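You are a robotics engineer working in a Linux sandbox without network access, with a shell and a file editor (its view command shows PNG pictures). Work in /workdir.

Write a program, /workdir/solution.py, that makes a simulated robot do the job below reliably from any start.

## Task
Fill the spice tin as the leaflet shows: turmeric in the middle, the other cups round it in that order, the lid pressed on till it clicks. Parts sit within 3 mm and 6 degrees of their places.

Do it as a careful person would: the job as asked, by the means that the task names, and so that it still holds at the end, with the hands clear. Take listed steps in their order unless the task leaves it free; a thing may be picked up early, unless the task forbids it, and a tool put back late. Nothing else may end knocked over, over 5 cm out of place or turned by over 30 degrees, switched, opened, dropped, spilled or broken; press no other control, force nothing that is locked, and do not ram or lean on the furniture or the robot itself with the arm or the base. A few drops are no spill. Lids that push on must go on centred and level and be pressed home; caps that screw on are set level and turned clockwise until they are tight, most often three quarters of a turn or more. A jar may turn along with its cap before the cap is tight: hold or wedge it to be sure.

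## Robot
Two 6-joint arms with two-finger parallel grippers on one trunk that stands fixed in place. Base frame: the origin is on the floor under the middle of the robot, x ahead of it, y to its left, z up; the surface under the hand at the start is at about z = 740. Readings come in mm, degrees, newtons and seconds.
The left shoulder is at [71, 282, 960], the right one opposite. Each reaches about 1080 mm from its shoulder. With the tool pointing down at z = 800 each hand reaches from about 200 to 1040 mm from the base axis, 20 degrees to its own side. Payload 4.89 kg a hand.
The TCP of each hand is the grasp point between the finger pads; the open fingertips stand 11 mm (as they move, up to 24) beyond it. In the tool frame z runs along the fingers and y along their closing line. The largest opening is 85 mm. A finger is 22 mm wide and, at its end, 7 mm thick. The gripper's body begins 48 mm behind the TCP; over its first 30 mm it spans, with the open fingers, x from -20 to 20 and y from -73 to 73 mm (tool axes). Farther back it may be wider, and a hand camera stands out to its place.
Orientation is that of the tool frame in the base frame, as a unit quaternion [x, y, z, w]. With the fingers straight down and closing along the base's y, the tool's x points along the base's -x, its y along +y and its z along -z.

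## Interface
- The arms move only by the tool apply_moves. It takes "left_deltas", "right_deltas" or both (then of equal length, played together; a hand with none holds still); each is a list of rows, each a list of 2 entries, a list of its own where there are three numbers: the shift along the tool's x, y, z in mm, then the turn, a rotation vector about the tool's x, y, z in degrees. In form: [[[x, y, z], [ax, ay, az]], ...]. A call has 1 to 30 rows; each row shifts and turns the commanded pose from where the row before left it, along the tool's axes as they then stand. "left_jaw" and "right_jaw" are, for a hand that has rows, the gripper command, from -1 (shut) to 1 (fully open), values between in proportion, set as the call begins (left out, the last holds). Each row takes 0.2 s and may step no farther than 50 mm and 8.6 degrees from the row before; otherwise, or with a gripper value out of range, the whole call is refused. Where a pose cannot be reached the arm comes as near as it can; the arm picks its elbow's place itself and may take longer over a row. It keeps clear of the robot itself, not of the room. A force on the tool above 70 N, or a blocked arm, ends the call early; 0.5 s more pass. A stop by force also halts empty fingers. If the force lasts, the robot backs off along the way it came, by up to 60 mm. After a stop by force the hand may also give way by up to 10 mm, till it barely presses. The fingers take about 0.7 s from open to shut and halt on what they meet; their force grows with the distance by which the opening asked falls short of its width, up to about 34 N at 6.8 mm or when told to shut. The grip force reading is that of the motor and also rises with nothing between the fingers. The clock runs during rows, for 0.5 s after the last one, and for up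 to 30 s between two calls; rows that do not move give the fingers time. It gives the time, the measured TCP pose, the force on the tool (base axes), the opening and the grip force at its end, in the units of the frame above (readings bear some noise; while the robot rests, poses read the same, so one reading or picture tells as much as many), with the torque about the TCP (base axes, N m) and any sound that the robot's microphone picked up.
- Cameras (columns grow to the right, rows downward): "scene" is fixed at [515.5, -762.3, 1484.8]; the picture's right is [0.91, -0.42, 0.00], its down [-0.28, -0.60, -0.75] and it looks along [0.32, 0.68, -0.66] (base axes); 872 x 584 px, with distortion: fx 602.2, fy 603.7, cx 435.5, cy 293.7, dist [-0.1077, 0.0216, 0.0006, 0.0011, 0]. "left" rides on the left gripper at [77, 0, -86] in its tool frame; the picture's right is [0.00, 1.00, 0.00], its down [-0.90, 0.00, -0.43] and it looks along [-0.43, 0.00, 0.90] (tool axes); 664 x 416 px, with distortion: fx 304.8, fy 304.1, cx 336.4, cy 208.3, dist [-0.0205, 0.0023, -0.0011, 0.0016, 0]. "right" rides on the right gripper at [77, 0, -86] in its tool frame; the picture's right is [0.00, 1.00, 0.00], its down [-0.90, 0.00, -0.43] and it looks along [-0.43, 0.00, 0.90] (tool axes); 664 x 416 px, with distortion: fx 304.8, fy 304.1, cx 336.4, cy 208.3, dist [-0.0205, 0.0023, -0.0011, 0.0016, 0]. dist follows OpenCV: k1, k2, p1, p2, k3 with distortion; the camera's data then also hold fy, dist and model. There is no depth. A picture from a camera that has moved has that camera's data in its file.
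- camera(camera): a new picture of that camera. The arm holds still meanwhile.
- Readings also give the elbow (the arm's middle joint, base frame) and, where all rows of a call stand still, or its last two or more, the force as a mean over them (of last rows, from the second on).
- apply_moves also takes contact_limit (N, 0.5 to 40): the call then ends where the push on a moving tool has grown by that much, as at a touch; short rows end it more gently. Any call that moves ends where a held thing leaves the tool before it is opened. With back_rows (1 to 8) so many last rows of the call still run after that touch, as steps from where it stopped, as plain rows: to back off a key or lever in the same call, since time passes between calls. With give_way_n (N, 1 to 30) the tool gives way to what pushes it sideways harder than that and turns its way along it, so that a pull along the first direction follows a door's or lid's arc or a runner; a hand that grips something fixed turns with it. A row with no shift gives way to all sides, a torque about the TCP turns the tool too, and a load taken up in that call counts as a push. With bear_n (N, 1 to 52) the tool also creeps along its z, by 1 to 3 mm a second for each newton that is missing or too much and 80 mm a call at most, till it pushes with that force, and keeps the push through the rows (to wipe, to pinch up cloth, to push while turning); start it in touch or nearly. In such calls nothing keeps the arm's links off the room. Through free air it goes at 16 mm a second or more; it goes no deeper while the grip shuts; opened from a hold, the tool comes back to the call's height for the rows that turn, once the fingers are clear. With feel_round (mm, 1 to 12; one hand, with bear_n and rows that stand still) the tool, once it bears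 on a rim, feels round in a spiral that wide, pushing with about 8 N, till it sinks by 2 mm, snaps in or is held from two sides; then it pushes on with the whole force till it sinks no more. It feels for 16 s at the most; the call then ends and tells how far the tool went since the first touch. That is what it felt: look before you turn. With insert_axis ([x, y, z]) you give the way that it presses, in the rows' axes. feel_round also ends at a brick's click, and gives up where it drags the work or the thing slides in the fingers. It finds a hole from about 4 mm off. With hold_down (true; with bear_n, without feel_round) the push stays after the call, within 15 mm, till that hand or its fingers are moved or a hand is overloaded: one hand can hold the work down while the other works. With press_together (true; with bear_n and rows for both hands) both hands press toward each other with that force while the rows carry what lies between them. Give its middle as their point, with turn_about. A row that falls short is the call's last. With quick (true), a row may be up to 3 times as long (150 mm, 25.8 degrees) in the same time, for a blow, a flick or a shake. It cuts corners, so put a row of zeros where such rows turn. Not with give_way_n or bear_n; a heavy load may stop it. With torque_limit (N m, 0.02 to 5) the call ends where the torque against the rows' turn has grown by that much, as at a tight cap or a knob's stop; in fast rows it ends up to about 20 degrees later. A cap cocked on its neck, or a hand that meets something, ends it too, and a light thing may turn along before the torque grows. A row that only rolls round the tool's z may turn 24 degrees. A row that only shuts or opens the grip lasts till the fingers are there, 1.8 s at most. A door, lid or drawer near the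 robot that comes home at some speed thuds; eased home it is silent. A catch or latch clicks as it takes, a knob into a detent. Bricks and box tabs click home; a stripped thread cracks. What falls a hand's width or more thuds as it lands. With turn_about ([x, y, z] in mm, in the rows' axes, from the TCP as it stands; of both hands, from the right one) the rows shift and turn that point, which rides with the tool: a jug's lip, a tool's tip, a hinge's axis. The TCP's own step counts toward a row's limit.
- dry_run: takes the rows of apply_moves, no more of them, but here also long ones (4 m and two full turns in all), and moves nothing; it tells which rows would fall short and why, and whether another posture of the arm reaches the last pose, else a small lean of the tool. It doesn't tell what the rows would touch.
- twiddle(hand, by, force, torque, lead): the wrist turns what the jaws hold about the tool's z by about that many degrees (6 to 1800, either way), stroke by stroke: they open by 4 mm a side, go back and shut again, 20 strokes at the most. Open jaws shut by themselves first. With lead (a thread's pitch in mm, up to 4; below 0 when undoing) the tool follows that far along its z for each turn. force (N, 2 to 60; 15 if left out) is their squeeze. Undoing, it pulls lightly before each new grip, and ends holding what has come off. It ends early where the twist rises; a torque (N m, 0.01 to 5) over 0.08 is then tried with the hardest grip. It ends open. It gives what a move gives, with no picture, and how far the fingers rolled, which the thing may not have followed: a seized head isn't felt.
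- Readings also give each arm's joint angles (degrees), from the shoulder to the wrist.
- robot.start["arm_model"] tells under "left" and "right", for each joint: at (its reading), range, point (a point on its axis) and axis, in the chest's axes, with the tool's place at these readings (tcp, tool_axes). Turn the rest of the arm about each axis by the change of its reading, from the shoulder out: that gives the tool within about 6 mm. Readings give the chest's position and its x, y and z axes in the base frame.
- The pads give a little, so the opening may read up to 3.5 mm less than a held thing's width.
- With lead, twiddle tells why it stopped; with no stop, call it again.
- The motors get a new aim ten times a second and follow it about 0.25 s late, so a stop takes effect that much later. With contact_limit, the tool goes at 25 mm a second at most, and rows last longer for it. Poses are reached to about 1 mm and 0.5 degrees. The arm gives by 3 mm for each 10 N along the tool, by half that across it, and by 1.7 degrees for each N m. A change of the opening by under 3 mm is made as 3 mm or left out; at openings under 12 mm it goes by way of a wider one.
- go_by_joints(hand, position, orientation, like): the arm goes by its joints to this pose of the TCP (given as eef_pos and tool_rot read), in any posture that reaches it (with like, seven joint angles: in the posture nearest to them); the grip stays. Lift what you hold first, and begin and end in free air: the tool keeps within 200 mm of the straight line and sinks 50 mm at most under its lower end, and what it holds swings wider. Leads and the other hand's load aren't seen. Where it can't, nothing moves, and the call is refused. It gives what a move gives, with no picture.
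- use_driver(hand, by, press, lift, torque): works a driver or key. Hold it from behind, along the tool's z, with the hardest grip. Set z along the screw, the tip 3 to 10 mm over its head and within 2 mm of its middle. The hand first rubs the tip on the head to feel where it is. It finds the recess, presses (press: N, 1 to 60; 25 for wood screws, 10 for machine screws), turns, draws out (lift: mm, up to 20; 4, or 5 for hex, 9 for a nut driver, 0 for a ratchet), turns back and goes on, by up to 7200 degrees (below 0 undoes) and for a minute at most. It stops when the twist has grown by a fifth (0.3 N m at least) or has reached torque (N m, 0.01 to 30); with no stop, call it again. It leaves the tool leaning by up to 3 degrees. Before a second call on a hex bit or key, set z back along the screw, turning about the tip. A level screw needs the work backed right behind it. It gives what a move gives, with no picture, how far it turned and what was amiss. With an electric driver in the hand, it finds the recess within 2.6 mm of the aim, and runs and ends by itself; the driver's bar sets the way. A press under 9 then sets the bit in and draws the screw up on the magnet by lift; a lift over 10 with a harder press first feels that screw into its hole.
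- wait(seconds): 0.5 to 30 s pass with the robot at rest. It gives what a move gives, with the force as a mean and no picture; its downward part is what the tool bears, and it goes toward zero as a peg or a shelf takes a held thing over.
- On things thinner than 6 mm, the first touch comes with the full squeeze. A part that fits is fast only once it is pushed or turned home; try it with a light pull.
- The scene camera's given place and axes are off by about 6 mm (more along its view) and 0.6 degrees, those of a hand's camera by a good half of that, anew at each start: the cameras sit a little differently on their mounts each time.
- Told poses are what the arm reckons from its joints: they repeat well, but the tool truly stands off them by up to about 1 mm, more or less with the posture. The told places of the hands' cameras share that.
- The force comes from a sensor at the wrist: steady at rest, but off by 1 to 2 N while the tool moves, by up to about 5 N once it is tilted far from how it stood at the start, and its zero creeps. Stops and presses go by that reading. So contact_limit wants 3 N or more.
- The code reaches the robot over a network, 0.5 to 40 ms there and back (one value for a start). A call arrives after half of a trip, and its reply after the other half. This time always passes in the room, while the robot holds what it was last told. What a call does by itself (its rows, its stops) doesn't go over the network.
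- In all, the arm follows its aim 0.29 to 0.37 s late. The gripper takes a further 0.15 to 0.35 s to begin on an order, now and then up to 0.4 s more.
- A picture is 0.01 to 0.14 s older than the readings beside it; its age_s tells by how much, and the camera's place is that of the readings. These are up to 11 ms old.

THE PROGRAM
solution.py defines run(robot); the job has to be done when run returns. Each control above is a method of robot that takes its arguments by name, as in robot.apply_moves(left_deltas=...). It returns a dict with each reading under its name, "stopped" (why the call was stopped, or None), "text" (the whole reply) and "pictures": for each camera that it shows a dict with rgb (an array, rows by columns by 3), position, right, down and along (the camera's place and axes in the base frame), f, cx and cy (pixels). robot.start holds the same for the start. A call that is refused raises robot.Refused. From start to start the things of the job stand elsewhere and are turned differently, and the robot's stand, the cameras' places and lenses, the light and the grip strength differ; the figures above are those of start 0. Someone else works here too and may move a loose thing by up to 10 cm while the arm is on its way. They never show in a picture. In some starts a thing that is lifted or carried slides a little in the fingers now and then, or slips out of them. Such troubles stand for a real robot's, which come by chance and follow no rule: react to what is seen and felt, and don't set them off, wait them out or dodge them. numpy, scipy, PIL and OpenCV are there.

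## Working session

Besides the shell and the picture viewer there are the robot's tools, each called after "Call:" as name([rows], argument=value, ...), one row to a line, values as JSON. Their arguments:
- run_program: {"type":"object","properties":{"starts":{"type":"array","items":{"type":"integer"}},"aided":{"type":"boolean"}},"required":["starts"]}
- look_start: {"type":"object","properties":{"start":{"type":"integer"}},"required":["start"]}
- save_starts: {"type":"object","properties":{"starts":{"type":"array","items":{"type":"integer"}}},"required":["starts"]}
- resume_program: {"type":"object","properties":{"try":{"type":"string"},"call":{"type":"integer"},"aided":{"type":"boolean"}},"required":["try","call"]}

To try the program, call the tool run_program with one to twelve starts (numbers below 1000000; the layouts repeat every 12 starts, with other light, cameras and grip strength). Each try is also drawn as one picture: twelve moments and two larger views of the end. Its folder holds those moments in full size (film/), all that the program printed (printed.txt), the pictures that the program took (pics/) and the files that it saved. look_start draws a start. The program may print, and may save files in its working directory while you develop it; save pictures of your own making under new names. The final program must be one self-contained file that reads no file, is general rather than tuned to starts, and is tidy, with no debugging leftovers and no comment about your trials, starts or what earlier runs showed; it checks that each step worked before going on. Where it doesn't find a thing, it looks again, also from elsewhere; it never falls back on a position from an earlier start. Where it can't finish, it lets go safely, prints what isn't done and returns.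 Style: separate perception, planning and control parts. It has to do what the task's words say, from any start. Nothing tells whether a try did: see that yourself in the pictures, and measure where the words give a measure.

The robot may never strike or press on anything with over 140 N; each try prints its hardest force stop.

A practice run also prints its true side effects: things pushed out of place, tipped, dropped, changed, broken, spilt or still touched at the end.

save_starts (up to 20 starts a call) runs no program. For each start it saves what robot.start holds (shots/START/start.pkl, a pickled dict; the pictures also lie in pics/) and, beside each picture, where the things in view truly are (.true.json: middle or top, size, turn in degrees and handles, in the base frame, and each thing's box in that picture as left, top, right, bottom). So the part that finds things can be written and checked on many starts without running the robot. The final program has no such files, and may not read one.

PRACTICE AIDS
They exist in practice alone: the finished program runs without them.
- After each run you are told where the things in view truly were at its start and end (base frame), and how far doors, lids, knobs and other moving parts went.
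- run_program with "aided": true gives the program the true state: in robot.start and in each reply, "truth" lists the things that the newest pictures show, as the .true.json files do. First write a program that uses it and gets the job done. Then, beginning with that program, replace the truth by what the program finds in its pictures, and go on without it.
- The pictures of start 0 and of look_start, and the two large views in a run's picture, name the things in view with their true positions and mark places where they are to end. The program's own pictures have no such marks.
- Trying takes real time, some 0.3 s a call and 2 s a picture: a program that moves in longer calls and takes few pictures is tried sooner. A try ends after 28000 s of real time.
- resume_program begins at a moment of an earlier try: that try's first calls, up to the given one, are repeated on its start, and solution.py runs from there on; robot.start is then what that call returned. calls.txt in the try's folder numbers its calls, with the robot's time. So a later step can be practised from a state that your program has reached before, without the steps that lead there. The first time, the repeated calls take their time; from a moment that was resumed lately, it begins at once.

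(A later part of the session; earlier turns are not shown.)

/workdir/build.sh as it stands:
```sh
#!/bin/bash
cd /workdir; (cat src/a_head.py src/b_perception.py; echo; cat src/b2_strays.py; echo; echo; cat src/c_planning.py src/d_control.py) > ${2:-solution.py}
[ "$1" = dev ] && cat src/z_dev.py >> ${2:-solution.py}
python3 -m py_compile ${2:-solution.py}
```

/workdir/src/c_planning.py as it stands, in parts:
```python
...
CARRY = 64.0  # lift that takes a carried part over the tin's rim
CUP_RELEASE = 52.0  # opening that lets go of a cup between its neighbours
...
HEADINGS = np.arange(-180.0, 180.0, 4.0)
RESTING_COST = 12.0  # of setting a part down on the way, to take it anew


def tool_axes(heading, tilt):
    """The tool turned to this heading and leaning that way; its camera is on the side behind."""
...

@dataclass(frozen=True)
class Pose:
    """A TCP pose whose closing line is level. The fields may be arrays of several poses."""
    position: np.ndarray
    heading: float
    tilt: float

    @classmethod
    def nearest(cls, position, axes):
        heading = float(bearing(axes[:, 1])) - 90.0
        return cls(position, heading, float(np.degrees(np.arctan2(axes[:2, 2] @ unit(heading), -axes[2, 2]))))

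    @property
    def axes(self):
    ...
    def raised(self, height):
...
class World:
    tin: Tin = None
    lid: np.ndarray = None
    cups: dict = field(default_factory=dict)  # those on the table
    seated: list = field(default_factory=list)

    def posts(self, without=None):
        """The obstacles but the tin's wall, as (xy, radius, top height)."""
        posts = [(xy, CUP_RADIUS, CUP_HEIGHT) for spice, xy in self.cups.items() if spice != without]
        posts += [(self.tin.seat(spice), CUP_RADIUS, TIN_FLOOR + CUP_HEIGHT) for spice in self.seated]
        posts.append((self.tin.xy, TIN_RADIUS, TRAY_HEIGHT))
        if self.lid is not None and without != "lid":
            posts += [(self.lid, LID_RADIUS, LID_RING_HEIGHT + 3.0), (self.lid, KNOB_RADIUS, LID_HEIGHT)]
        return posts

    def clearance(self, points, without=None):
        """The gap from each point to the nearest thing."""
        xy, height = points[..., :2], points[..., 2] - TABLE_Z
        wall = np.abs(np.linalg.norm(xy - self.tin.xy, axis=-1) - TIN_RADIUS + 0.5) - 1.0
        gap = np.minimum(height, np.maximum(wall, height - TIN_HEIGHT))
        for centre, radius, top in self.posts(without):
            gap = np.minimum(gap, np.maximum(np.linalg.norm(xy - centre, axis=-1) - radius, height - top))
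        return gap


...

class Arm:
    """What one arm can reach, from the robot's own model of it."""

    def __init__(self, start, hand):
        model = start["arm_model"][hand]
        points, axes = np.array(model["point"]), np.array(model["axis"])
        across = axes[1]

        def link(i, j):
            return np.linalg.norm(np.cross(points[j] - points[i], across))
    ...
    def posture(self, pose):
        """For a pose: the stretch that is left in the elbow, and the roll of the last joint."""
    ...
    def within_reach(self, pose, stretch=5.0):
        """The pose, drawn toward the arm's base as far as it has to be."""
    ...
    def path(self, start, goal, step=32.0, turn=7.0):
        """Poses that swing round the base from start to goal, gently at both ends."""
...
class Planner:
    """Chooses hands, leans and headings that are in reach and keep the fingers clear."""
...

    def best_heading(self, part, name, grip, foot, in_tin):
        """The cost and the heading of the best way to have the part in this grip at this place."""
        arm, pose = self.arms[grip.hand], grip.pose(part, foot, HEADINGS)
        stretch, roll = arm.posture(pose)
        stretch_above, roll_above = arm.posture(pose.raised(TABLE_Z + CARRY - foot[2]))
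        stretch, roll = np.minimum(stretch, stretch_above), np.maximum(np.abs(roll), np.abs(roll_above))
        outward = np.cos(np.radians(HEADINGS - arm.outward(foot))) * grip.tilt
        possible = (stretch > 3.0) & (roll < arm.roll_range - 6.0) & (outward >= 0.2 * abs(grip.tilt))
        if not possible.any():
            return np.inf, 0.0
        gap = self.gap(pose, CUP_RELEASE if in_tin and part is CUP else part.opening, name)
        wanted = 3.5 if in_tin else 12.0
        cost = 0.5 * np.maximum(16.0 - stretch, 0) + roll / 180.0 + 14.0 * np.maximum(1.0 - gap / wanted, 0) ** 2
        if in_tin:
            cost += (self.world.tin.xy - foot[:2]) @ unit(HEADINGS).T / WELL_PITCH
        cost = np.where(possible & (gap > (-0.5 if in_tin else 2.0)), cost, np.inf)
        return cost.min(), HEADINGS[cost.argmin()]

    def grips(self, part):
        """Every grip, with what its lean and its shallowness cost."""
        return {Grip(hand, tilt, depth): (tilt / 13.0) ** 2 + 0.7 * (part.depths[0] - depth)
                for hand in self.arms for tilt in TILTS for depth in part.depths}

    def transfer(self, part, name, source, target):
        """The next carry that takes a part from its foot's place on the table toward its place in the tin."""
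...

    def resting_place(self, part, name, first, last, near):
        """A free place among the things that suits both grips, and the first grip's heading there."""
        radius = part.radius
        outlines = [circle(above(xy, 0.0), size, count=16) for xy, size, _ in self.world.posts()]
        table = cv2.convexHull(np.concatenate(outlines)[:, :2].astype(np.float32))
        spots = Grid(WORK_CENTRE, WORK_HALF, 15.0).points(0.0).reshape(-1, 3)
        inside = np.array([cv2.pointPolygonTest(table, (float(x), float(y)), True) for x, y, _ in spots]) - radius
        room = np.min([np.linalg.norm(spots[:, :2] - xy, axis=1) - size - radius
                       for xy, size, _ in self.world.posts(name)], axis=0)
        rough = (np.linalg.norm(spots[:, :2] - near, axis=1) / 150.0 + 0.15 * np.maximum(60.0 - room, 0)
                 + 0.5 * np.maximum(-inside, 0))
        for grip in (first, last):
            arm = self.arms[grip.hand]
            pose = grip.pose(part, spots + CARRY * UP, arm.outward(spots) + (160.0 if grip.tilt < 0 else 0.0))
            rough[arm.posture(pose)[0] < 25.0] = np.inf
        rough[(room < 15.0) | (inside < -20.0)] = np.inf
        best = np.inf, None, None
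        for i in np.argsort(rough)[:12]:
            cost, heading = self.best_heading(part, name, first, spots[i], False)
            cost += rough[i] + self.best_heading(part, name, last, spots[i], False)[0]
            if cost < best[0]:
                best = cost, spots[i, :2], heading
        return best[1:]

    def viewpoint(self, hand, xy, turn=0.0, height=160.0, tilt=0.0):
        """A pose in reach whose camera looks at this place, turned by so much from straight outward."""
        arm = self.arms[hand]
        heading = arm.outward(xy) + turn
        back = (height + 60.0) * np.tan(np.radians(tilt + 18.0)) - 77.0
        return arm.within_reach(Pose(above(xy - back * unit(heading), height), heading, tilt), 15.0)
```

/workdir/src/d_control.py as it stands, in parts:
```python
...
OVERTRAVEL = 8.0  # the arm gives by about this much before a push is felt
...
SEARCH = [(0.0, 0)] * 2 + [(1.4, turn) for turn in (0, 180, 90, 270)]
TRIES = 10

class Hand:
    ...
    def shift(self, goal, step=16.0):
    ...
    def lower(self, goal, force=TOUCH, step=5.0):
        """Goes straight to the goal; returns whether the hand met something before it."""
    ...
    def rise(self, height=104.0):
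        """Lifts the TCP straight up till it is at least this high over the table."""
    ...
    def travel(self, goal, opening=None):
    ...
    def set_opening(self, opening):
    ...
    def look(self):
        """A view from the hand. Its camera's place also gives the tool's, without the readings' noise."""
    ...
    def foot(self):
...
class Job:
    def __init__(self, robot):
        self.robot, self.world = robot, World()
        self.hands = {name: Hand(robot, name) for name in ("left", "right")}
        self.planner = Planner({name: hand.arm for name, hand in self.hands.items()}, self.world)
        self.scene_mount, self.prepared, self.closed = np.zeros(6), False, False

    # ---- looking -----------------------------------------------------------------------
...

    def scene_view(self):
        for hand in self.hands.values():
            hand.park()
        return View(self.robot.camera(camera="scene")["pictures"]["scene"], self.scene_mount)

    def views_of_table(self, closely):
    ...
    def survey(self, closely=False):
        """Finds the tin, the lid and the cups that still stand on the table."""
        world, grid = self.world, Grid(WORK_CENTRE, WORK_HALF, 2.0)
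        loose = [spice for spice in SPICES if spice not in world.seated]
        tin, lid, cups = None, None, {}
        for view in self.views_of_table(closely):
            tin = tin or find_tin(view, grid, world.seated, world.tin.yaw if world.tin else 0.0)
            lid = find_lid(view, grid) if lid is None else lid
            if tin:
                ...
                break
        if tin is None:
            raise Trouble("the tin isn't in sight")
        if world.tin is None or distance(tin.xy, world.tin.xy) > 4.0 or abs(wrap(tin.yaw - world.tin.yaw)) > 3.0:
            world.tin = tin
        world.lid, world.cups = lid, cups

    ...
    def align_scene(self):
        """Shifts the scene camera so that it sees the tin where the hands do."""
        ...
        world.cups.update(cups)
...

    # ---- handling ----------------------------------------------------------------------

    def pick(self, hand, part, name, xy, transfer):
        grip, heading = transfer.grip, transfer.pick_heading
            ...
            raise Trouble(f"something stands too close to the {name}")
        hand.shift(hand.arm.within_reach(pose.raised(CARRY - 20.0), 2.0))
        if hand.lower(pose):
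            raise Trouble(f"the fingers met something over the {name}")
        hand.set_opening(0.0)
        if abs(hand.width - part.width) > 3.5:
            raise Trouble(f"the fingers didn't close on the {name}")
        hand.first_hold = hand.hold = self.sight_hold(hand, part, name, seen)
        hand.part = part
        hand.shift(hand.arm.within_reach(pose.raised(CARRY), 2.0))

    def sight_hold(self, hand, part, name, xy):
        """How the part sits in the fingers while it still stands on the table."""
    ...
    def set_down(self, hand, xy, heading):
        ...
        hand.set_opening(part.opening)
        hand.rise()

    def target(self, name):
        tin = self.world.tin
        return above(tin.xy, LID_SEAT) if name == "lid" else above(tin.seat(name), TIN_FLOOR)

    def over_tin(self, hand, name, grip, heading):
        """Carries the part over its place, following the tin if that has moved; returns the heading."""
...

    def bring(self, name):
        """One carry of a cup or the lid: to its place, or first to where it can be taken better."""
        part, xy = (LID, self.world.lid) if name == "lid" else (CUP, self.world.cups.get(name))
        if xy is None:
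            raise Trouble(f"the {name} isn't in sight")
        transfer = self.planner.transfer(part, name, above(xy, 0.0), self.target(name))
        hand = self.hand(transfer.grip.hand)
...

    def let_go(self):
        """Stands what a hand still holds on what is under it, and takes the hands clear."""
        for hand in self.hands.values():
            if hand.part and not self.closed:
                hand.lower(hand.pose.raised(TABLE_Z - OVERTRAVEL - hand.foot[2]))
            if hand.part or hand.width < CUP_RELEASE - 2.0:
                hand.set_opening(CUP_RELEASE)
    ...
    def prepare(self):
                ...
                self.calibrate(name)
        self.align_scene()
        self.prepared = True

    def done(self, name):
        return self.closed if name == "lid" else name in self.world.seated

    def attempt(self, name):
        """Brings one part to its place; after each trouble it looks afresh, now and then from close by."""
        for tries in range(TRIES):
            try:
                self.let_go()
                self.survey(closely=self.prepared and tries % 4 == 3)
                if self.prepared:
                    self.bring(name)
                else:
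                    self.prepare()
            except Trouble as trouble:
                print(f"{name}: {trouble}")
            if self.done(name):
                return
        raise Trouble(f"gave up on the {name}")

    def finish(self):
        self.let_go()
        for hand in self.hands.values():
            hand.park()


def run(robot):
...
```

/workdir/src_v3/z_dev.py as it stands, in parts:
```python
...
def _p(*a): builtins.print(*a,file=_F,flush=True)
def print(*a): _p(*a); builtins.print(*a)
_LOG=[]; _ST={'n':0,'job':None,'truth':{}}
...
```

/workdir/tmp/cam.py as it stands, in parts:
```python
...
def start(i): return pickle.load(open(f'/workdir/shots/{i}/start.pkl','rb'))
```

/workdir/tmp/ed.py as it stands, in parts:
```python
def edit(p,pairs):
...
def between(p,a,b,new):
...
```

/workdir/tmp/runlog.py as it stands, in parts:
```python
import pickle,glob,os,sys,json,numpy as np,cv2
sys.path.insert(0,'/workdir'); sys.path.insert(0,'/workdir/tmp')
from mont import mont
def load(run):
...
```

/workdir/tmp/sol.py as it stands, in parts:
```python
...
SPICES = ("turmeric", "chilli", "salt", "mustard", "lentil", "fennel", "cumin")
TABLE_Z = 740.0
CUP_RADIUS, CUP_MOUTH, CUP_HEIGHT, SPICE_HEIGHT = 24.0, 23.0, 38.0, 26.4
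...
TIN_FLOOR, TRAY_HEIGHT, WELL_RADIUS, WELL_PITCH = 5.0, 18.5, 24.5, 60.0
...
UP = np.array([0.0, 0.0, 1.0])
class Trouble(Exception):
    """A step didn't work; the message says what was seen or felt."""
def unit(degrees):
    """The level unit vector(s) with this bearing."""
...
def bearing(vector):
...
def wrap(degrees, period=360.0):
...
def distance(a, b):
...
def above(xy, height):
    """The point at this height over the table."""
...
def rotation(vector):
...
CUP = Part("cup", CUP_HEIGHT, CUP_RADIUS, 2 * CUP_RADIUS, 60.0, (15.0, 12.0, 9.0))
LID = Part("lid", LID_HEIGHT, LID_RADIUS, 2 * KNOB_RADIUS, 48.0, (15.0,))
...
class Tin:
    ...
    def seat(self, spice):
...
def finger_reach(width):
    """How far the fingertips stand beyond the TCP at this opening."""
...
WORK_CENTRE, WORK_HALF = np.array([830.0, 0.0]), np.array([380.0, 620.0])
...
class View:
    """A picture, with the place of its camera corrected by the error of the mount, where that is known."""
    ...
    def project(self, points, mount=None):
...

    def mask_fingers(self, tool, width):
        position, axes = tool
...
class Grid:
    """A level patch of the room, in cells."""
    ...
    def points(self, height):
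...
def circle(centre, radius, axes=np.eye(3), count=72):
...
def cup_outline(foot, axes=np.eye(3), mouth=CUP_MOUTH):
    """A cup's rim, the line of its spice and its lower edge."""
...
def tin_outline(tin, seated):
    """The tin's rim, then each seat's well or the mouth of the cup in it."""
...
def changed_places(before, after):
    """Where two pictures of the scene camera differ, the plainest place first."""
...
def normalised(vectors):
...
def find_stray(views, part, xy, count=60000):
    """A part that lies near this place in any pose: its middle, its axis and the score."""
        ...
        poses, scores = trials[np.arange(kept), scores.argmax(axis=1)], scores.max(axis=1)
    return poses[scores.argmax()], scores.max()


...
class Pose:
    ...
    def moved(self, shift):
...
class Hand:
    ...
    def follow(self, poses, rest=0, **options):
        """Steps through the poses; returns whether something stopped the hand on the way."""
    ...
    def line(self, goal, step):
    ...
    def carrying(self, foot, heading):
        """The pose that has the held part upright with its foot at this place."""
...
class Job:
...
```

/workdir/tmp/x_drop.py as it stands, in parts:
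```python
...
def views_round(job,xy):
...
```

View /workdir/runs/014_start209/film.png

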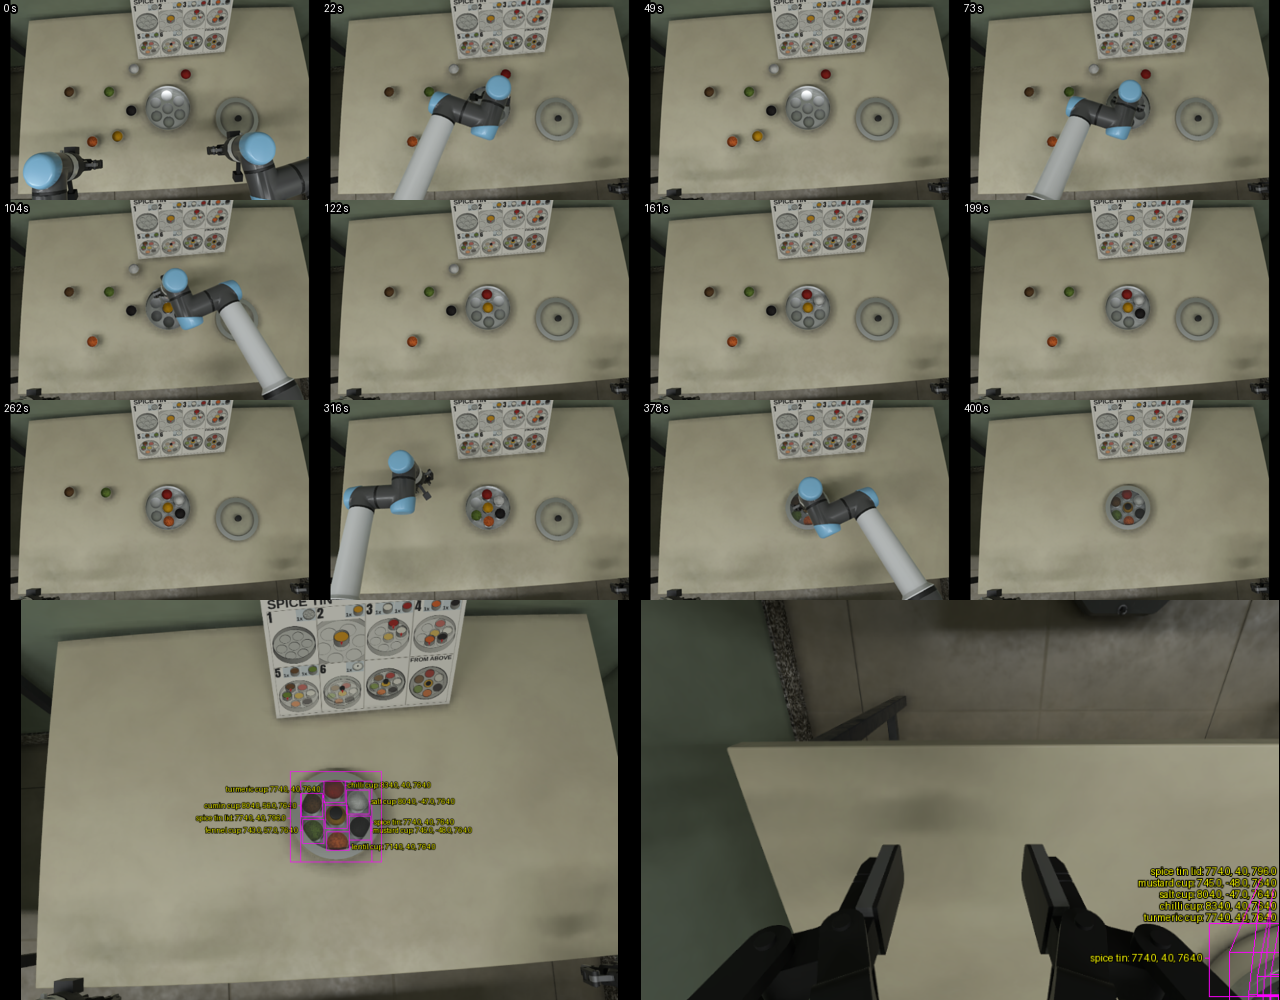

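```bash
cd /workdir && python3 - <<'E'
import sys; sys.path.insert(0,'/workdir/tmp')
from ed import *
P='/workdir/src/c_planning.py'
edit(P,[
('''RESTING_COST = 12.0  # of setting a part down on the way, to take it anew
''','''RESTING_COST = 12.0  # of setting a part down on the way, to take it anew
RESCUE_TILTS = (-50.0, -38.0, -25.0, -12.0, 0.0, 12.0, 22.0, 32.0)
'''),
('''@dataclass
class World:
''','''@dataclass(frozen=True)
class Rescue:
    """One carry of a fallen part: how it is taken, and the pose in which it meets the table again."""
    hand: str
    opening: float
    pick: Pose
    rest: Pose


@dataclass
class World:
'''),
('''    seated: list = field(default_factory=list)

''','''    seated: list = field(default_factory=list)
    table: np.ndarray = None  # outline of a part of the table top

    def place(self, name):
        return self.lid if name == "lid" else self.cups.get(name)

    def footprint(self):
        """The outline round all the things."""
        outlines = [circle(above(xy, 0.0), radius, count=16) for xy, radius, _ in self.posts()]
        return cv2.convexHull(np.concatenate(outlines)[:, :2].astype(np.float32))

    def edges(self, without):
        """The curves that the things show in a picture."""
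        feet = [above(xy, 0.0) for spice, xy in self.cups.items() if spice != without]
        feet += [above(self.tin.seat(spice), TIN_FLOOR) for spice in self.seated]
        return np.concatenate([tin_outline(self.tin, self.seated)] + [cup_outline(foot)[:2] for foot in feet])

'''),
])
between(P,'    def best_heading(','    def grips(','''    def crowding(self, pose, width, without, least, wanted):
        """What it costs to have less than the wanted gap round the hand."""
        gap = self.gap(pose, width, without)
        return np.where(gap > least, 14.0 * np.maximum(1.0 - gap / wanted, 0) ** 2, np.inf)

    def strain(self, hand, pose, lift):
        """What it costs to have little reach or roll to spare, at these poses and so far above them."""
        arm = self.arms[hand]
        stretches, rolls = zip(arm.posture(pose), arm.posture(pose.raised(lift)))
        stretch, roll = np.minimum(*stretches), np.maximum(*np.abs(rolls))
        possible = (stretch > 3.0) & (roll < arm.roll_range - 6.0)
        return np.where(possible, 0.5 * np.maximum(16.0 - stretch, 0) + roll / 180.0, np.inf)

    def best_heading(self, part, name, grip, foot, in_tin):
        """The cost and the heading of the best way to have the part in this grip at this place."""
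        pose = grip.pose(part, foot, HEADINGS)
        cost = self.strain(grip.hand, pose, TABLE_Z + CARRY - foot[2])
        outward = np.cos(np.radians(HEADINGS - self.arms[grip.hand].outward(foot))) * grip.tilt
        cost[outward < 0.2 * abs(grip.tilt)] = np.inf
        if np.isinf(cost).all():
            return np.inf, 0.0
        if in_tin:
            cost += self.crowding(pose, CUP_RELEASE if part is CUP else part.opening, name, -0.5, 3.5)
            cost += (self.world.tin.xy - foot[:2]) @ unit(HEADINGS).T / WELL_PITCH
        else:
            cost += self.crowding(pose, part.opening, name, 2.0, 12.0)
        return cost.min(), HEADINGS[cost.argmin()]

''')
between(P,'    def resting_place(','    def viewpoint(','''    def free_spots(self, part, name, near):
        """The places on the table that have room for the part, and what each one costs."""
        spots = Grid(WORK_CENTRE, WORK_HALF, 15.0).points(0.0).reshape(-1, 3)
        inside = np.array([cv2.pointPolygonTest(self.world.table, spot[:2].tolist(), True) for spot in spots])
        room = np.min([np.linalg.norm(spots[:, :2] - xy, axis=1) - radius
                       for xy, radius, _ in self.world.posts(name)], axis=0)
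        inside, room = inside - part.radius, room - part.radius
        cost = (np.linalg.norm(spots[:, :2] - near, axis=1) / 150.0 + 0.15 * np.maximum(60.0 - room, 0)
                + 0.5 * np.maximum(-inside, 0))
        free = (room > 15.0) & (inside > -20.0)
        return spots[free], cost[free]

    def resting_place(self, part, name, first, last, near):
        """A free place that suits both grips, and the first grip's heading there."""
        spots, rough = self.free_spots(part, name, near)
        for grip in (first, last):
            arm = self.arms[grip.hand]
            pose = grip.pose(part, spots + CARRY * UP, arm.outward(spots) + (160.0 if grip.tilt < 0 else 0.0))
            rough[arm.posture(pose)[0] < 25.0] = np.inf
        best = np.inf, None, None
        for i in np.argsort(rough)[:12]:
            cost, heading = self.best_heading(part, name, first, spots[i], False)
            cost += rough[i] + self.best_heading(part, name, last, spots[i], False)[0]
            if cost < best[0]:
                best = cost, spots[i, :2], heading
        return best[1:]

    def rescue(self, part, name, middle, up):
        """Takes a part as it lies and stands it on a free place; a cup that can't be turned so far is laid there."""
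        spots = self.free_spots(part, name, middle[:2])
        options = sorted(self.stray_grips(part, name, middle, up), key=lambda option: option[0])
        for _, hand, opening, pick, grasp, tilt, lean in options[:40]:
            rest = self.rest_pose(part, name, hand, spots, grasp, tilt, lean)
            if rest is not None:
                return Rescue(hand, opening, pick, rest)
        raise Trouble(f"no grip takes the {name} as it lies")

    def stray_grips(self, part, name, middle, up):
        """The ways to take a part across its axis, each with the tool's tilt and the part's lean at the end."""
        headings = HEADINGS if abs(up[2]) > 0.993 else bearing(up) + np.array([0.0, 180.0])
        end = part.height / 2 - 7.5
        grasps = (0.0, np.copysign(end, up[2])) if part is CUP else (end,)
        openings = (part.opening, part.width + 6.0)
        for hand, tilt, grasp, opening in itertools.product(self.arms, RESCUE_TILTS, grasps, openings):
            poses = pinching(part, middle + grasp * up, headings, tilt)
            costs = self.strain(hand, poses, CARRY) + self.crowding(poses, opening, name, 0.0, 6.0)
            for i in np.argsort(costs)[:2]:
                slant = wrap(tilt + np.degrees(np.arctan2(up[:2] @ unit(headings[i]), up[2])))
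                for goal in (0.0, np.copysign(90.0, slant)) if part is CUP else (0.0,):
                    last = np.clip(slant - goal, RESCUE_TILTS[0], RESCUE_TILTS[-1])
                    if abs(slant - goal - last) < 15.0 and np.isfinite(costs[i]):
                        cost = (costs[i] + 0.25 * abs(goal) + 0.5 * (part.opening - opening) + 0.1 * abs(grasp)
                                + (tilt / 30.0) ** 2 + (last / 30.0) ** 2)
                        pick = Pose(poses.position[i], headings[i], tilt)
                        yield cost, hand, opening, pick, grasp, last, slant - last

    def rest_pose(self, part, name, hand, spots, grasp, tilt, lean):
        """The best pose that has a leaning part on a free place, its mouth toward the arm; or None."""
        (spots, rough), sine, cosine = spots, np.sin(np.radians(lean)), np.cos(np.radians(lean))
        height = part.height / 2 * abs(cosine) + part.radius * abs(sine) + grasp * cosine
        poses = pinching(part, spots[:, None] + height * UP, HEADINGS, tilt)
        outward = np.cos(np.radians(HEADINGS - self.arms[hand].outward(spots)[:, None]))
        cost = rough[:, None] + self.strain(hand, poses, CARRY) + 6.0 * sine * outward
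        i, j = np.unravel_index(np.argsort(cost, axis=None)[:500], cost.shape)
        cost = cost[i, j] + self.crowding(Pose(poses.position[i, j], HEADINGS[j], tilt), part.opening, name, 2.0, 12.0)
        if np.isinf(cost).all():
            return None
        return Pose(poses.position[i, j][cost.argmin()], HEADINGS[j[cost.argmin()]], tilt)

''')
edit(P,[('''@dataclass(frozen=True)
class Transfer:''','''def pinching(part, point, heading, tilt):
    """The pose whose fingertips, shut on the part, reach a little beyond this point of its axis."""
    return Pose(point - (finger_reach(part.width) - 7.0) * tool_axes(heading, tilt)[..., 2], heading, tilt)


@dataclass(frozen=True)
class Transfer:''')])

edit('/workdir/src/b_perception.py',[('''    def mask_fingers(''','''    def mask_curves(self, curves):
        cv2.polylines(self.clear, list(np.round(self.project(curves)).astype(np.int32)), True, 0, 5)

    def mask_fingers(''')])

P='/workdir/src/d_control.py'
edit(P,[
('TRIES = 10','TRIES = 16'),
('''        self.scene_mount, self.prepared, self.closed = np.zeros(6), False, False
''','''        self.scene, self.scene_mount = None, np.zeros(6)
        self.taken = {}  # for each part that was taken: the scene before that, and where it was
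        self.prepared = self.closed = False
'''),
('''        return View(self.robot.camera(camera="scene")["pictures"]["scene"], self.scene_mount)
''','''        self.scene = View(self.robot.camera(camera="scene")["pictures"]["scene"], self.scene_mount)
        return self.scene
'''),
('''        if tin is None:
            raise Trouble("the tin isn't in sight")
        if world.tin is None or distance(tin.xy, world.tin.xy) > 4.0 or abs(wrap(tin.yaw - world.tin.yaw)) > 3.0:
''','''        if tin is None and "lid" in self.taken:
            tin = world.tin  # a fallen lid may cover it
        if tin is None:
            raise Trouble("the tin isn't in sight")
        if world.tin is None or distance(tin.xy, world.tin.xy) > 4.0 or abs(wrap(tin.yaw - world.tin.yaw)) > 3.0:
'''),
('''    # ---- handling ----------------------------------------------------------------------

''','''    def views_round(self, xy, part, name):
        """Slanting views of a place from all sides, without the edges of the other things."""
        hand = self.hand(min(self.hands.values(), key=lambda hand: distance(hand.arm.base[:2], xy)).name)
        for turn in (-130.0, -65.0, 0.0, 65.0, 130.0):
            hand.travel(self.planner.viewpoint(hand.name, xy, turn, 110.0 + part.radius, 15.0), 85.0)
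            view = hand.look()
            view.mask_curves(self.world.edges(name))
            yield view

    def sight_stray(self, part, name):
        """The middle and the axis of a part, however it lies; it is sought where the scene has changed."""
        scene, places = self.scene_view(), []
        if name in self.taken:
            before, source = self.taken[name]
            places = [xy for xy in changed_places(before, scene) if distance(xy, source) > 25.0] + [source]
        if self.world.place(name) is not None:
            places.insert(-1, self.world.place(name))
        for xy in places:
            found = find_stray(list(self.views_round(xy, part, name)), part, xy)
            if found:
                return found
        raise Trouble(f"the {name} isn't in sight")

    # ---- handling ----------------------------------------------------------------------

    def grasp(self, hand, part, name, pose):
        """Comes down round a part and closes on it."""
        hand.shift(hand.arm.within_reach(pose.raised(CARRY - 20.0), 2.0))
        if hand.lower(pose):
            raise Trouble(f"the fingers met something over the {name}")
        hand.set_opening(0.0)
        if abs(hand.width - part.width) > 3.5:
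            raise Trouble(f"the fingers didn't close on the {name}")

    def lift(self, hand, part, name, xy):
        hand.part, self.taken[name] = part, (self.scene, xy)
        hand.shift(hand.arm.within_reach(hand.pose.raised(CARRY), 2.0))

'''),
('''        hand.shift(hand.arm.within_reach(pose.raised(CARRY - 20.0), 2.0))
        if hand.lower(pose):
            raise Trouble(f"the fingers met something over the {name}")
        hand.set_opening(0.0)
        if abs(hand.width - part.width) > 3.5:
            raise Trouble(f"the fingers didn't close on the {name}")
        hand.first_hold = hand.hold = self.sight_hold(hand, part, name, seen)
        hand.part = part
        hand.shift(hand.arm.within_reach(pose.raised(CARRY), 2.0))
''','''        self.grasp(hand, part, name, pose)
        hand.first_hold = hand.hold = self.sight_hold(hand, part, name, seen)
        self.lift(hand, part, name, seen)
'''),
('''        hand.rise()
        self.world.cups.pop(spice, None)
        self.world.seated.append(spice)
        view = hand.look()
''','''        hand.rise()
        self.confirm_seated(hand.look(), spice)

    def confirm_seated(self, view, spice):
        self.world.cups.pop(spice, None)
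        self.world.seated.append(spice)
'''),
('''    def bring(self, name):
        """One carry of a cup or the lid: to its place, or first to where it can be taken better."""
        part, xy = (LID, self.world.lid) if name == "lid" else (CUP, self.world.cups.get(name))
        if xy is None:
            raise Trouble(f"the {name} isn't in sight")
''','''    def bring(self, part, name):
        """One carry of a cup or the lid: to its place, or first to where it can be taken better."""
        xy = self.world.place(name)
'''),
('''    def let_go(self):
''','''    def recover(self, part, name):
        """One carry of a part that has fallen or is hard to take: to a free place on the table."""
        middle, up = self.sight_stray(part, name)
        if part is CUP and distance(middle - up * CUP_HEIGHT / 2, self.target(name)) < 5.0 and up[2] > 0.98:
            hand = self.nearest_hand(middle[:2])
            hand.travel(self.planner.viewpoint(hand.name, middle[:2]))
            self.confirm_seated(hand.look(), name)
            return
        rescue = self.planner.rescue(part, name, middle, up)
        hand = self.hand(rescue.hand)
        hand.travel(rescue.pick.raised(CARRY), rescue.opening)
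        self.grasp(hand, part, name, rescue.pick)
        self.lift(hand, part, name, middle[:2])
        hand.travel(rescue.rest.raised(CARRY))
        hand.lower(rescue.rest.raised(-2.0 * OVERTRAVEL))
        hand.set_opening(part.opening)

    def let_go(self):
'''),
('''                hand.lower(hand.pose.raised(TABLE_Z - OVERTRAVEL - hand.foot[2]))
''','''                hand.lower(hand.pose.raised(TABLE_Z + 15.0 - hand.pose.position[2]))
'''),
('''        hand = self.hand(min(self.hands.values(), key=lambda hand: distance(hand.arm.base[:2], xy)).name)
''','''        hand = self.nearest_hand(xy)
'''),
('''    def scene_view(self):
''','''    def nearest_hand(self, xy):
        return self.hand(min(self.hands, key=lambda name: distance(self.hands[name].arm.base[:2], xy)))

    def scene_view(self):
'''),
('''        self.align_scene()
        self.prepared = True
''','''        self.align_scene()
        self.survey()
        self.world.table, self.prepared = self.world.footprint(), True
'''),
])
between(P,'    def attempt(','    def finish(','''    def attempt(self, name):
        """Brings one part to its place. After each trouble it looks afresh, and after several from close by."""
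        part, troubles = LID if name == "lid" else CUP, 0
        for _ in range(TRIES):
            try:
                self.let_go()
                self.survey(closely=self.prepared and troubles % 4 == 2)
                if not self.prepared:
                    self.prepare()
                if self.world.place(name) is None or troubles % 4 == 3:
                    self.recover(part, name)
                else:
                    self.bring(part, name)
                troubles = 0
            except Trouble as trouble:
                print(f"{name}: {trouble}")
                troubles += 1
            if self.done(name):
                return
        raise Trouble(f"gave up on the {name}")

''')
edit('/workdir/src/b2_strays.py',[('''    return poses[scores.argmax()], scores.max()
''','''    middle, up = poses[scores.argmax()].reshape(2, 3)
    find_stray.score = scores.max()
    return (middle, up) if scores.max() > 3.5 * part.radius else None
''')])
E
./build.sh plain tmp/sol.py
cat > tmp/p1.py <<'E'
import sys,pickle,time,collections; sys.path.insert(0,'/workdir/tmp')
from runlog import *
from sol import *
np.set_printoptions(precision=0,suppress=True,linewidth=200)
rng=np.random.default_rng(int(sys.argv[1]))
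st=pickle.load(open('/workdir/shots/0/start.pkl','rb')); arms={h:Arm(st,h) for h in ('left','right')}
worlds=[load('012_start%d'%s)[9]['world'] for s in (120,122,123,125,126,127,128,129,131,132,134,135)]
def stray(w,kind):
    t=w.tin; free=[s for s in SPICES if s not in w.seated]; a=rng.uniform(0,360)
    def up(l,a): return np.append(np.sin(np.radians(l))*unit(a),np.cos(np.radians(l)))
    if kind=='well':
        for _ in range(50):
            a=rng.uniform(0,360); l=rng.uniform(45,95); s=t.seat(rng.choice(free)); m=above(s+unit(a)*(3 if l<70 else 0),34); u=up(l,a)
            pts=cup_outline(m-19*u,rotation(l*np.append(unit(a+90),0))).reshape(-1,3)
            if w.clearance(pts[pts[:,2]>TABLE_Z+21]).min()>-1: break
        return m,u
    if kind=='wrong': return above(t.seat(rng.choice(free)),24),UP
    if kind=='tray':
        while 1:
            xy=t.seat(rng.choice(free))+rng.uniform(4,12)*unit(rng.uniform(0,360))
            if all(distance(xy,t.seat(s))>48 for s in w.seated): return above(xy,39),UP
    if kind=='lid':
        r=rng.uniform(120,190); return above(t.xy+r*unit(a),44),up(16,a)
    if kind=='against': return above(t.xy+124*unit(a),28),up(44,a)
    while 1:
        xy=t.xy+rng.uniform(122,230)*unit(90+rng.uniform(-100,100))
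        if xy[0]>1040 or xy[0]<560 or any(distance(xy,c)<52 for c in w.cups.values()) or distance(xy,w.lid)<130: continue
        return {'side':(above(xy,24),up(90,a)),'down':(above(xy,19),-UP),'up':(above(xy,19),UP)}[kind]
res=collections.defaultdict(list); t0=time.time()
for it in range(int(sys.argv[2])):
    d=worlds[rng.integers(12)]; w=World(Tin(*d['tin']),d['lid'],dict(d['cups']),[]); w.table=w.footprint()
    kind=('well','well','wrong','tray','lid','against','side','side','down','up')[it%10]
    k=7 if kind=='lid' else rng.integers(7); name=(SPICES+('lid',))[k]; part=LID if k==7 else CUP
    w.seated=list(SPICES[:k]); w.cups={s:w.cups[s] for s in SPICES[k+1:]}
    if k==7: w.lid=None
    m,u=stray(w,kind); P=Planner(arms,w); n=0; m0,u0=m,u
    if kind=='against' and (any(distance(m[:2],c)<55 for c in w.cups.values()) or distance(m[:2],w.lid)<130): continue
    try:
        while n<5:
            r=P.rescue(part,name,m,u); n+=1
            R=r.rest.axes@r.pick.axes.T; m=r.rest.position+R@(m-r.pick.position); u=R@u
            if u[2]>0.9: break
            u=normalised(u*[1,1,0]); m=above(m,24)
        if n<5: P.transfer(part,name,above(m,0),above(w.tin.xy,40) if k==7 else above(w.tin.seat(name),5))
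    except Trouble as e: print(kind,k,n,e,m0,u0*100,w.tin.xy); n=-1
    res[kind].append(n)
for k,v in res.items(): print(k,dict(collections.Counter(v)))
print(time.time()-t0)
E
cd tmp; (python3 p1.py 0 150 > o1.txt 2>&1 & python3 p1.py 1 150 > o2.txt 2>&1; wait); cat o1.txt o2.txt
```

```text
well 6 0 no grip takes the cumin as it lies [925. -28. 774.] [-79. -38.  48.] [898. -79.]
well 4 0 no grip takes the lentil as it lies [695. -55. 774.] [-78.  63.   1.] [755. -51.]
well 2 0 no grip takes the salt as it lies [ 928. -131.  774.] [-24. -97.  -3.] [898. -79.]
well 4 0 no grip takes the lentil as it lies [822. -11. 774.] [ 94. -20.  29.] [855. -61.]
well 1 0 no grip takes the chilli as it lies [960. -83. 774.] [ 63. -54.  55.] [898. -81.]
side 3 0 no grip takes the mustard as it lies [783. -24. 764.] [-83. -56.   0.] [898. -79.]
side 2 0 no grip takes the salt as it lies [953.  29. 764.] [ 48. -88.   0.] [898. -81.]
well 2 0 no grip takes the salt as it lies [846.  74. 774.] [-100.    7.   -7.] [874.  20.]
well 3 0 no grip takes the mustard as it lies [823.   3. 774.] [38. 91. 20.] [867. -38.]
well 6 0 no grip takes the cumin as it lies [880.  21. 774.] [ 97. -23.   9.] [867. -38.]
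well 3 0 no grip takes the mustard as it lies [601. 118. 774.] [-78. -59.  21.] [660. 107.]
well 0 0 no grip takes the turmeric as it lies [837. -59. 774.] [-89.  46.  -7.] [ 835. -119.]
well 6 0 no grip takes the cumin as it lies [699. 152. 774.] [   2. -100.   -1.] [660. 107.]
side 2 0 no grip takes the salt as it lies [575. 200. 764.] [-86. -52.   0.] [660. 107.]
well 6 0 no grip takes the cumin as it lies [835. -56. 774.] [-38.  71.  59.] [ 835. -119.]
lid 7 0 no grip takes the lid as it lies [962. 118. 784.] [14. 24. 96.] [867. -38.]
side 4 0 no grip takes the lentil as it lies [814.  10. 764.] [-93. -35.   0.] [898. -81.]
well 3 0 no grip takes the mustard as it lies [ 836. -177.  774.] [64. 32. 70.] [ 835. -119.]
side 3 0 no grip takes the mustard as it lies [771. 168. 764.] [-90.  44.   0.] [660. 107.]
well 6 0 no grip takes the cumin as it lies [909.  70. 774.] [ 71. -29.  65.] [874.  20.]
well 1 0 no grip takes the chilli as it lies [ 788. -101.  774.] [-24. -97.   5.] [755. -51.]
side 3 0 no grip takes the mustard as it lies [1000.  -49.  764.] [ 40. -92.   0.] [855. -61.]
well 2 0 no grip takes the salt as it lies [718.  -2. 774.] [-88. -15.  46.] [755. -51.]
well 6 0 no grip takes the cumin as it lies [699. 152. 774.] [-74.  63.  24.] [660. 107.]
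well 3 0 no grip takes the mustard as it lies [778.   2. 774.] [-81.  -0.  59.] [755. -51.]
well 3 0 no grip takes the mustard as it lies [746.  56. 774.] [91.  8. 40.] [774.   4.]
well 5 0 no grip takes the fennel as it lies [784. -87. 774.] [ -9. 100.   3.] [ 835. -119.]
lid 7 0 no grip takes the lid as it lies [1012.  -17.  784.] [27.  4. 96.] [867. -38.]
well {1: 7, -1: 20, 2: 3}
wrong {1: 15}
tray {1: 15}
lid {1: 13, -1: 2}
against {1: 13, 2: 1}
side {1: 20, 2: 4, -1: 6}
down {2: 15}
up {1: 15}
124.46569657325745
well 6 0 no grip takes the cumin as it lies [803.  57. 774.] [-80.  52.  30.] [774.   4.]
well 0 0 no grip takes the turmeric as it lies [839. -30. 774.] [-72.  19.  67.] [874.  20.]
well 5 0 no grip takes the fennel as it lies [699. 152. 774.] [ -6. 100.   5.] [660. 107.]
well 5 0 no grip takes the fennel as it lies [822. -11. 774.] [97. 15. 20.] [855. -61.]
well 6 0 no grip takes the cumin as it lies [906.  71. 774.] [ 74. -64.  21.] [874.  20.]
well 1 0 no grip takes the chilli as it lies [841. -77. 774.] [-5. 99. 12.] [790. -46.]
well 5 0 no grip takes the fennel as it lies [721.  -2. 774.] [-86.  47.  20.] [755. -51.]
well 3 0 no grip takes the mustard as it lies [839. -83. 774.] [ 45. -64.  63.] [898. -81.]
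well 5 0 no grip takes the fennel as it lies [820.  -9. 774.] [-65.  52.  55.] [855. -61.]
well 5 0 no grip takes the fennel as it lies [880.  -7. 774.] [-85.  29.  44.] [855. -61.]
well 5 0 no grip takes the fennel as it lies [843.  72. 774.] [-83. -34.  43.] [874.  20.]
lid 7 0 no grip takes the lid as it lies [1064.    5.  784.] [25. 13. 96.] [898. -81.]
well 5 0 no grip takes the fennel as it lies [743.  56. 774.] [-95.  30.  -5.] [774.   4.]
side 4 0 no grip takes the lentil as it lies [898.  84. 764.] [-78. -62.   0.] [867. -38.]
well 0 0 no grip takes the turmeric as it lies [868. -29. 774.] [ 97. -23.  13.] [898. -81.]
well 6 0 no grip takes the cumin as it lies [865.  52. 774.] [-53.  85.   2.] [835.   0.]
well 1 0 no grip takes the chilli as it lies [857. -95. 774.] [85. 31. 43.] [867. -38.]
well 1 0 no grip takes the chilli as it lies [ 824. -115.  774.] [-92. -13.  36.] [855. -61.]
well 6 0 no grip takes the cumin as it lies [880.  21. 774.] [-17.  98.  -1.] [867. -38.]
well 5 0 no grip takes the fennel as it lies [823.   3. 774.] [ 94. -34.   8.] [867. -38.]
well 3 0 no grip takes the mustard as it lies [ 827. -115.  774.] [-73.  64.  25.] [855. -61.]
well 2 0 no grip takes the salt as it lies [791.  12. 774.] [-38. -84.  39.] [790. -46.]
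well 2 0 no grip takes the salt as it lies [814.  23. 774.] [-34.  88.  33.] [874.  20.]
well 6 0 no grip takes the cumin as it lies [803.  57. 774.] [  8. -98.  17.] [774.   4.]
side 2 0 no grip takes the salt as it lies [982.  11. 764.] [ 19. -98.   0.] [867. -38.]
well 1 0 no grip takes the chilli as it lies [ 825. -112.  774.] [-48.  59.  65.] [855. -61.]
well 6 0 no grip takes the cumin as it lies [865.  52. 774.] [-42.  89.  18.] [835.   0.]
side 3 0 no grip takes the mustard as it lies [823.  95. 764.] [-100.    2.    0.] [790. -46.]
well {2: 5, -1: 24, 1: 1}
wrong {1: 15}
tray {1: 15}
lid {1: 14, -1: 1}
against {1: 11, 2: 3}
side {1: 17, 2: 10, -1: 3}
down {2: 15}
up {1: 15}
125.68622279167175
```

```bash
cd /workdir && python3 - <<'E'
import sys; sys.path.insert(0,'/workdir/tmp')
from ed import *
P='/workdir/src/c_planning.py'
between(P,'def pinching(','@dataclass(frozen=True)\nclass Transfer','')
edit(P,[('''    """One carry of a fallen part: how it is taken, and the pose in which it meets the table again."""
    hand: str
    opening: float
    pick: Pose
    rest: Pose
''','''    """One carry of a fallen part: how it is taken, and the pose in which it meets the table again."""
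    hand: str
    width: float
    opening: float
    pick: Pose
    rest: Pose = None
'''),
('''class Arm:
''','''def pinches(part, middle, up):
    """The ways to pinch a part as it lies: its width there, the point between the pads, each heading's skew."""
    closing = tool_axes(HEADINGS, 0.0)[..., 1]
    yield part.width, middle + np.copysign(part.height / 2 - 7.5, up[2]) * up, np.abs(closing @ up)
    if part is CUP:
        yield part.width, middle, np.abs(closing @ up)
    if part is CUP and abs(up[2]) < 0.45:
        yield part.height, middle + 12.0 * normalised(UP - up[2] * up), np.abs(closing @ np.cross(UP, up))


class Arm:
'''),
('''RESCUE_TILTS = (-50.0, -38.0, -25.0, -12.0, 0.0, 12.0, 22.0, 32.0)
''','''RESCUE_TILTS = np.array([-50.0, -38.0, -25.0, -12.0, 0.0, 11.0, 22.0, 32.0])
RESCUE_DEPTHS = {7.0: 0.0, 3.0: 6.0, 0.0: 14.0, -3.0: 30.0}  # of the fingertips beyond the pinched point: cost
''')])
between(P,'    def rescue(','    def viewpoint(','''    def rescue(self, part, name, middle, up):
        """Takes a part as it lies and stands it on a free place; a cup that can't be turned so far is laid there."""
        spots, options = self.free_spots(part, name, middle[:2]), []
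        tilts = np.arange(RESCUE_TILTS[0], RESCUE_TILTS[-1] + 1.0, 2.0)
        for cost, rescue in self.stray_picks(part, name, middle, up):
            leans = np.degrees(np.arccos((tool_axes(0.0, tilts)[:, 2] @ (up @ rescue.pick.axes)).clip(-1.0, 1.0)))
            for goal in (0.0, 90.0) if part is CUP else (0.0,):
                costs = 0.3 * goal + 0.4 * np.abs(leans - goal) + (tilts / 30.0) ** 2
                if abs(leans[costs.argmin()] - goal) < (28.0 if goal else 16.0):
                    options.append((cost + costs.min(), rescue, tilts[costs.argmin()]))
        for _, rescue, tilt in sorted(options, key=lambda option: option[0])[:40]:
            rest = self.rest_pose(part, name, rescue, middle, up, spots, tilt)
            if rest is not None:
                return replace(rescue, rest=rest)
        raise Trouble(f"no grip takes the {name} as it lies")

    def stray_picks(self, part, name, middle, up):
        """The ways to take a part as it lies, each with its cost."""
        ways = itertools.product(pinches(part, middle, up), self.arms, RESCUE_TILTS, RESCUE_DEPTHS, (12.0, 6.0))
        for (width, point, skew), hand, tilt, depth, play in ways:
            headings, skew = HEADINGS[skew < 0.2], skew[skew < 0.2]
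            tcps = point - (finger_reach(width) - depth) * tool_axes(headings, tilt)[..., 2]
            poses = Pose(tcps, headings, tilt)
            costs = self.strain(hand, poses, CARRY) + self.crowding(poses, width + play, name, 0.0, 5.0)
            costs += RESCUE_DEPTHS[depth] + (12.0 - play) + 500.0 * skew / play + (tilt / 30.0) ** 2
            if np.isfinite(costs).any():
                best = costs.argmin()
                yield costs[best], Rescue(hand, width, width + play, Pose(tcps[best], headings[best], tilt))

    def rest_pose(self, part, name, rescue, middle, up, spots, tilt):
        """The best pose with this tilt that has the part on a free place, leaning toward the arm; or None."""
        (spots, rough), turn = spots, tool_axes(HEADINGS, tilt) @ rescue.pick.axes.T
        ups, offsets = turn @ up, turn @ (middle - rescue.pick.position)
        height = part.height / 2 * abs(ups[0, 2]) + part.radius * np.linalg.norm(ups[0, :2])
        tcps = spots[:, None] + height * UP - offsets
        costs = rough[:, None] + self.strain(rescue.hand, Pose(tcps, HEADINGS, tilt), CARRY)
        costs += 6.0 * unit(self.arms[rescue.hand].outward(spots)) @ ups[:, :2].T
        i, j = np.unravel_index(np.argsort(costs, axis=None)[:500], costs.shape)
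        costs = costs[i, j] + self.crowding(Pose(tcps[i, j], HEADINGS[j], tilt), part.opening, name, 2.0, 12.0)
        best = costs.argmin()
        return Pose(tcps[i[best], j[best]], HEADINGS[j[best]], tilt) if np.isfinite(costs[best]) else None

''')
edit('/workdir/src/d_control.py',[('''        self.grasp(hand, part, name, rescue.pick)
        self.lift(hand, part, name, middle[:2])
''','''        pinched = replace(part, width=rescue.width)
        self.grasp(hand, pinched, name, rescue.pick)
        self.lift(hand, pinched, name, middle[:2])
''')])
edit('/workdir/tmp/p1.py',[("n+=1\n","n+=1\n            if n==1: tag='%d/%d/%d'%(r.width,r.opening,(r.pick.position+finger_reach(r.width)*r.pick.axes[:,2])[2]-740)\n"),("res[kind].append(n)","res[kind].append((n,tag) if kind=='well' and n>0 else n)")])
E
./build.sh plain tmp/sol.py
cd tmp; (python3 p1.py 0 120 > o1.txt 2>&1 & python3 p1.py 1 120 > o2.txt 2>&1; wait); cat o1.txt o2.txt
```

```text
well {(1, '48/60/27'): 4, (1, '48/60/28'): 2, (1, '48/60/37'): 1, (2, '38/50/41'): 1, (2, '38/50/40'): 5, (1, '48/60/35'): 1, (1, '48/54/30'): 1, (2, '48/60/31'): 1, (2, '38/50/39'): 1, (2, '48/60/27'): 1, (2, '38/50/38'): 2, (1, '48/60/40'): 1, (1, '48/60/29'): 1, (1, '48/60/42'): 1, (2, '48/60/41'): 1}
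wrong {1: 12}
tray {1: 12}
lid {1: 12}
against {1: 10, 2: 1}
side {1: 15, 2: 9}
down {2: 12}
up {1: 12}
231.1755130290985
lid 7 0 no grip takes the lid as it lies [1064.    5.  784.] [25. 13. 96.] [898. -81.]
well {(2, '48/60/27'): 1, (2, '38/50/39'): 1, (1, '48/60/34'): 1, (2, '38/50/40'): 2, (2, '38/50/38'): 7, (2, '38/50/42'): 3, (2, '38/50/41'): 3, (1, '48/60/44'): 1, (1, '48/60/33'): 1, (1, '48/54/27'): 1, (1, '48/60/35'): 1, (2, '38/50/43'): 1, (1, '48/60/38'): 1}
wrong {1: 12}
tray {1: 12}
lid {1: 11, -1: 1}
against {1: 9, 2: 2}
side {1: 13, 2: 11}
down {2: 12}
up {1: 12}
237.58609676361084
```

```bash
cd /workdir
cat > tmp/x_drop2.py <<'E'

# ---- experiment: let parts go over the tin, then use the real recovery ----
_SUM=[]
def print(*a): _p(*a); _SUM.append(str(a[0])[:48])
_fs=find_stray
def find_stray(views,part,xy):
    r=_fs(views,part,xy); nm=_ST['name']; t=_ST['truth'].get('spice tin lid' if nm=='lid' else nm+' cup')
    for l in _LOG[-5:]: l['name']=nm; l['xy']=xy
    e=r and t and np.linalg.norm(r[0]-t['centre'])
    _p(f"#{_ST['n']} STRAY {nm} at {xy} -> {r} score {find_stray.score:.0f} truth {t and (t['centre'],t['tilt'])} r {t and round(distance(t['centre'][:2],_ST['job'].world.tin.xy))}")
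    return r
_rs=Planner.rescue
def _rescue(s,*a):
    r=_rs(s,*a); _p(f"#{_ST['n']} RESCUE {r.hand} w{r.width} o{r.opening} pick {r.pick.position} h{r.pick.heading} t{r.pick.tilt} rest {r.rest.position} h{r.rest.heading} t{r.rest.tilt}"); return r
Planner.rescue=_rescue
_at=Job.attempt
def _attempt(s,name): _ST['name']=name; return _at(s,name)
Job.attempt=_attempt
_seat,_close=Job.seat_cup,Job.close_lid
_DONE=set(); _rng=None
def _drop(job,hand,name):
    global _rng
    _rng=_rng or np.random.default_rng(int(job.robot.start['pictures']['scene']['rgb'].sum())); rng=_rng
    if name in _DONE: return
    _DONE.add(name); lid=name=='lid'
    if rng.random()>0.55: return
    tin=job.world.tin.xy; d=hand.pose.position[:2]-tin; r=rng.uniform(10,195) if lid else rng.uniform(25,125)
    u=unit(bearing(d)+rng.uniform(-15,15)); xy=tin+r*u
    hand.travel(hand.carrying(above(xy+50*u,CARRY),hand.pose.heading))
    hand.part=hand.hold=None
    hand.follow([hand.arm.within_reach(p,3.) for p in hand.line(hand.pose.moved(np.append(-100*u,0)),26.)],rest=2,**{hand.name+'_jaw':75/42.5-1})
    raise Trouble('DROPPED')
def _seat2(s,hand,spice,transfer): _drop(s,hand,spice); return _seat(s,hand,spice,transfer)
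def _close2(s,hand,transfer): _drop(s,hand,'lid'); return _close(s,hand,transfer)
Job.seat_cup,Job.close_lid=_seat2,_close2
_run2=run
def run(robot):
    try: _run2(robot)
    finally: builtins.print(' | '.join(x.replace(': DROPPED','!') for x in _SUM)[:700])
E
./build.sh dev && cat tmp/x_drop2.py >> solution.py && python3 -m py_compile solution.py
```

```text
(no output)
```

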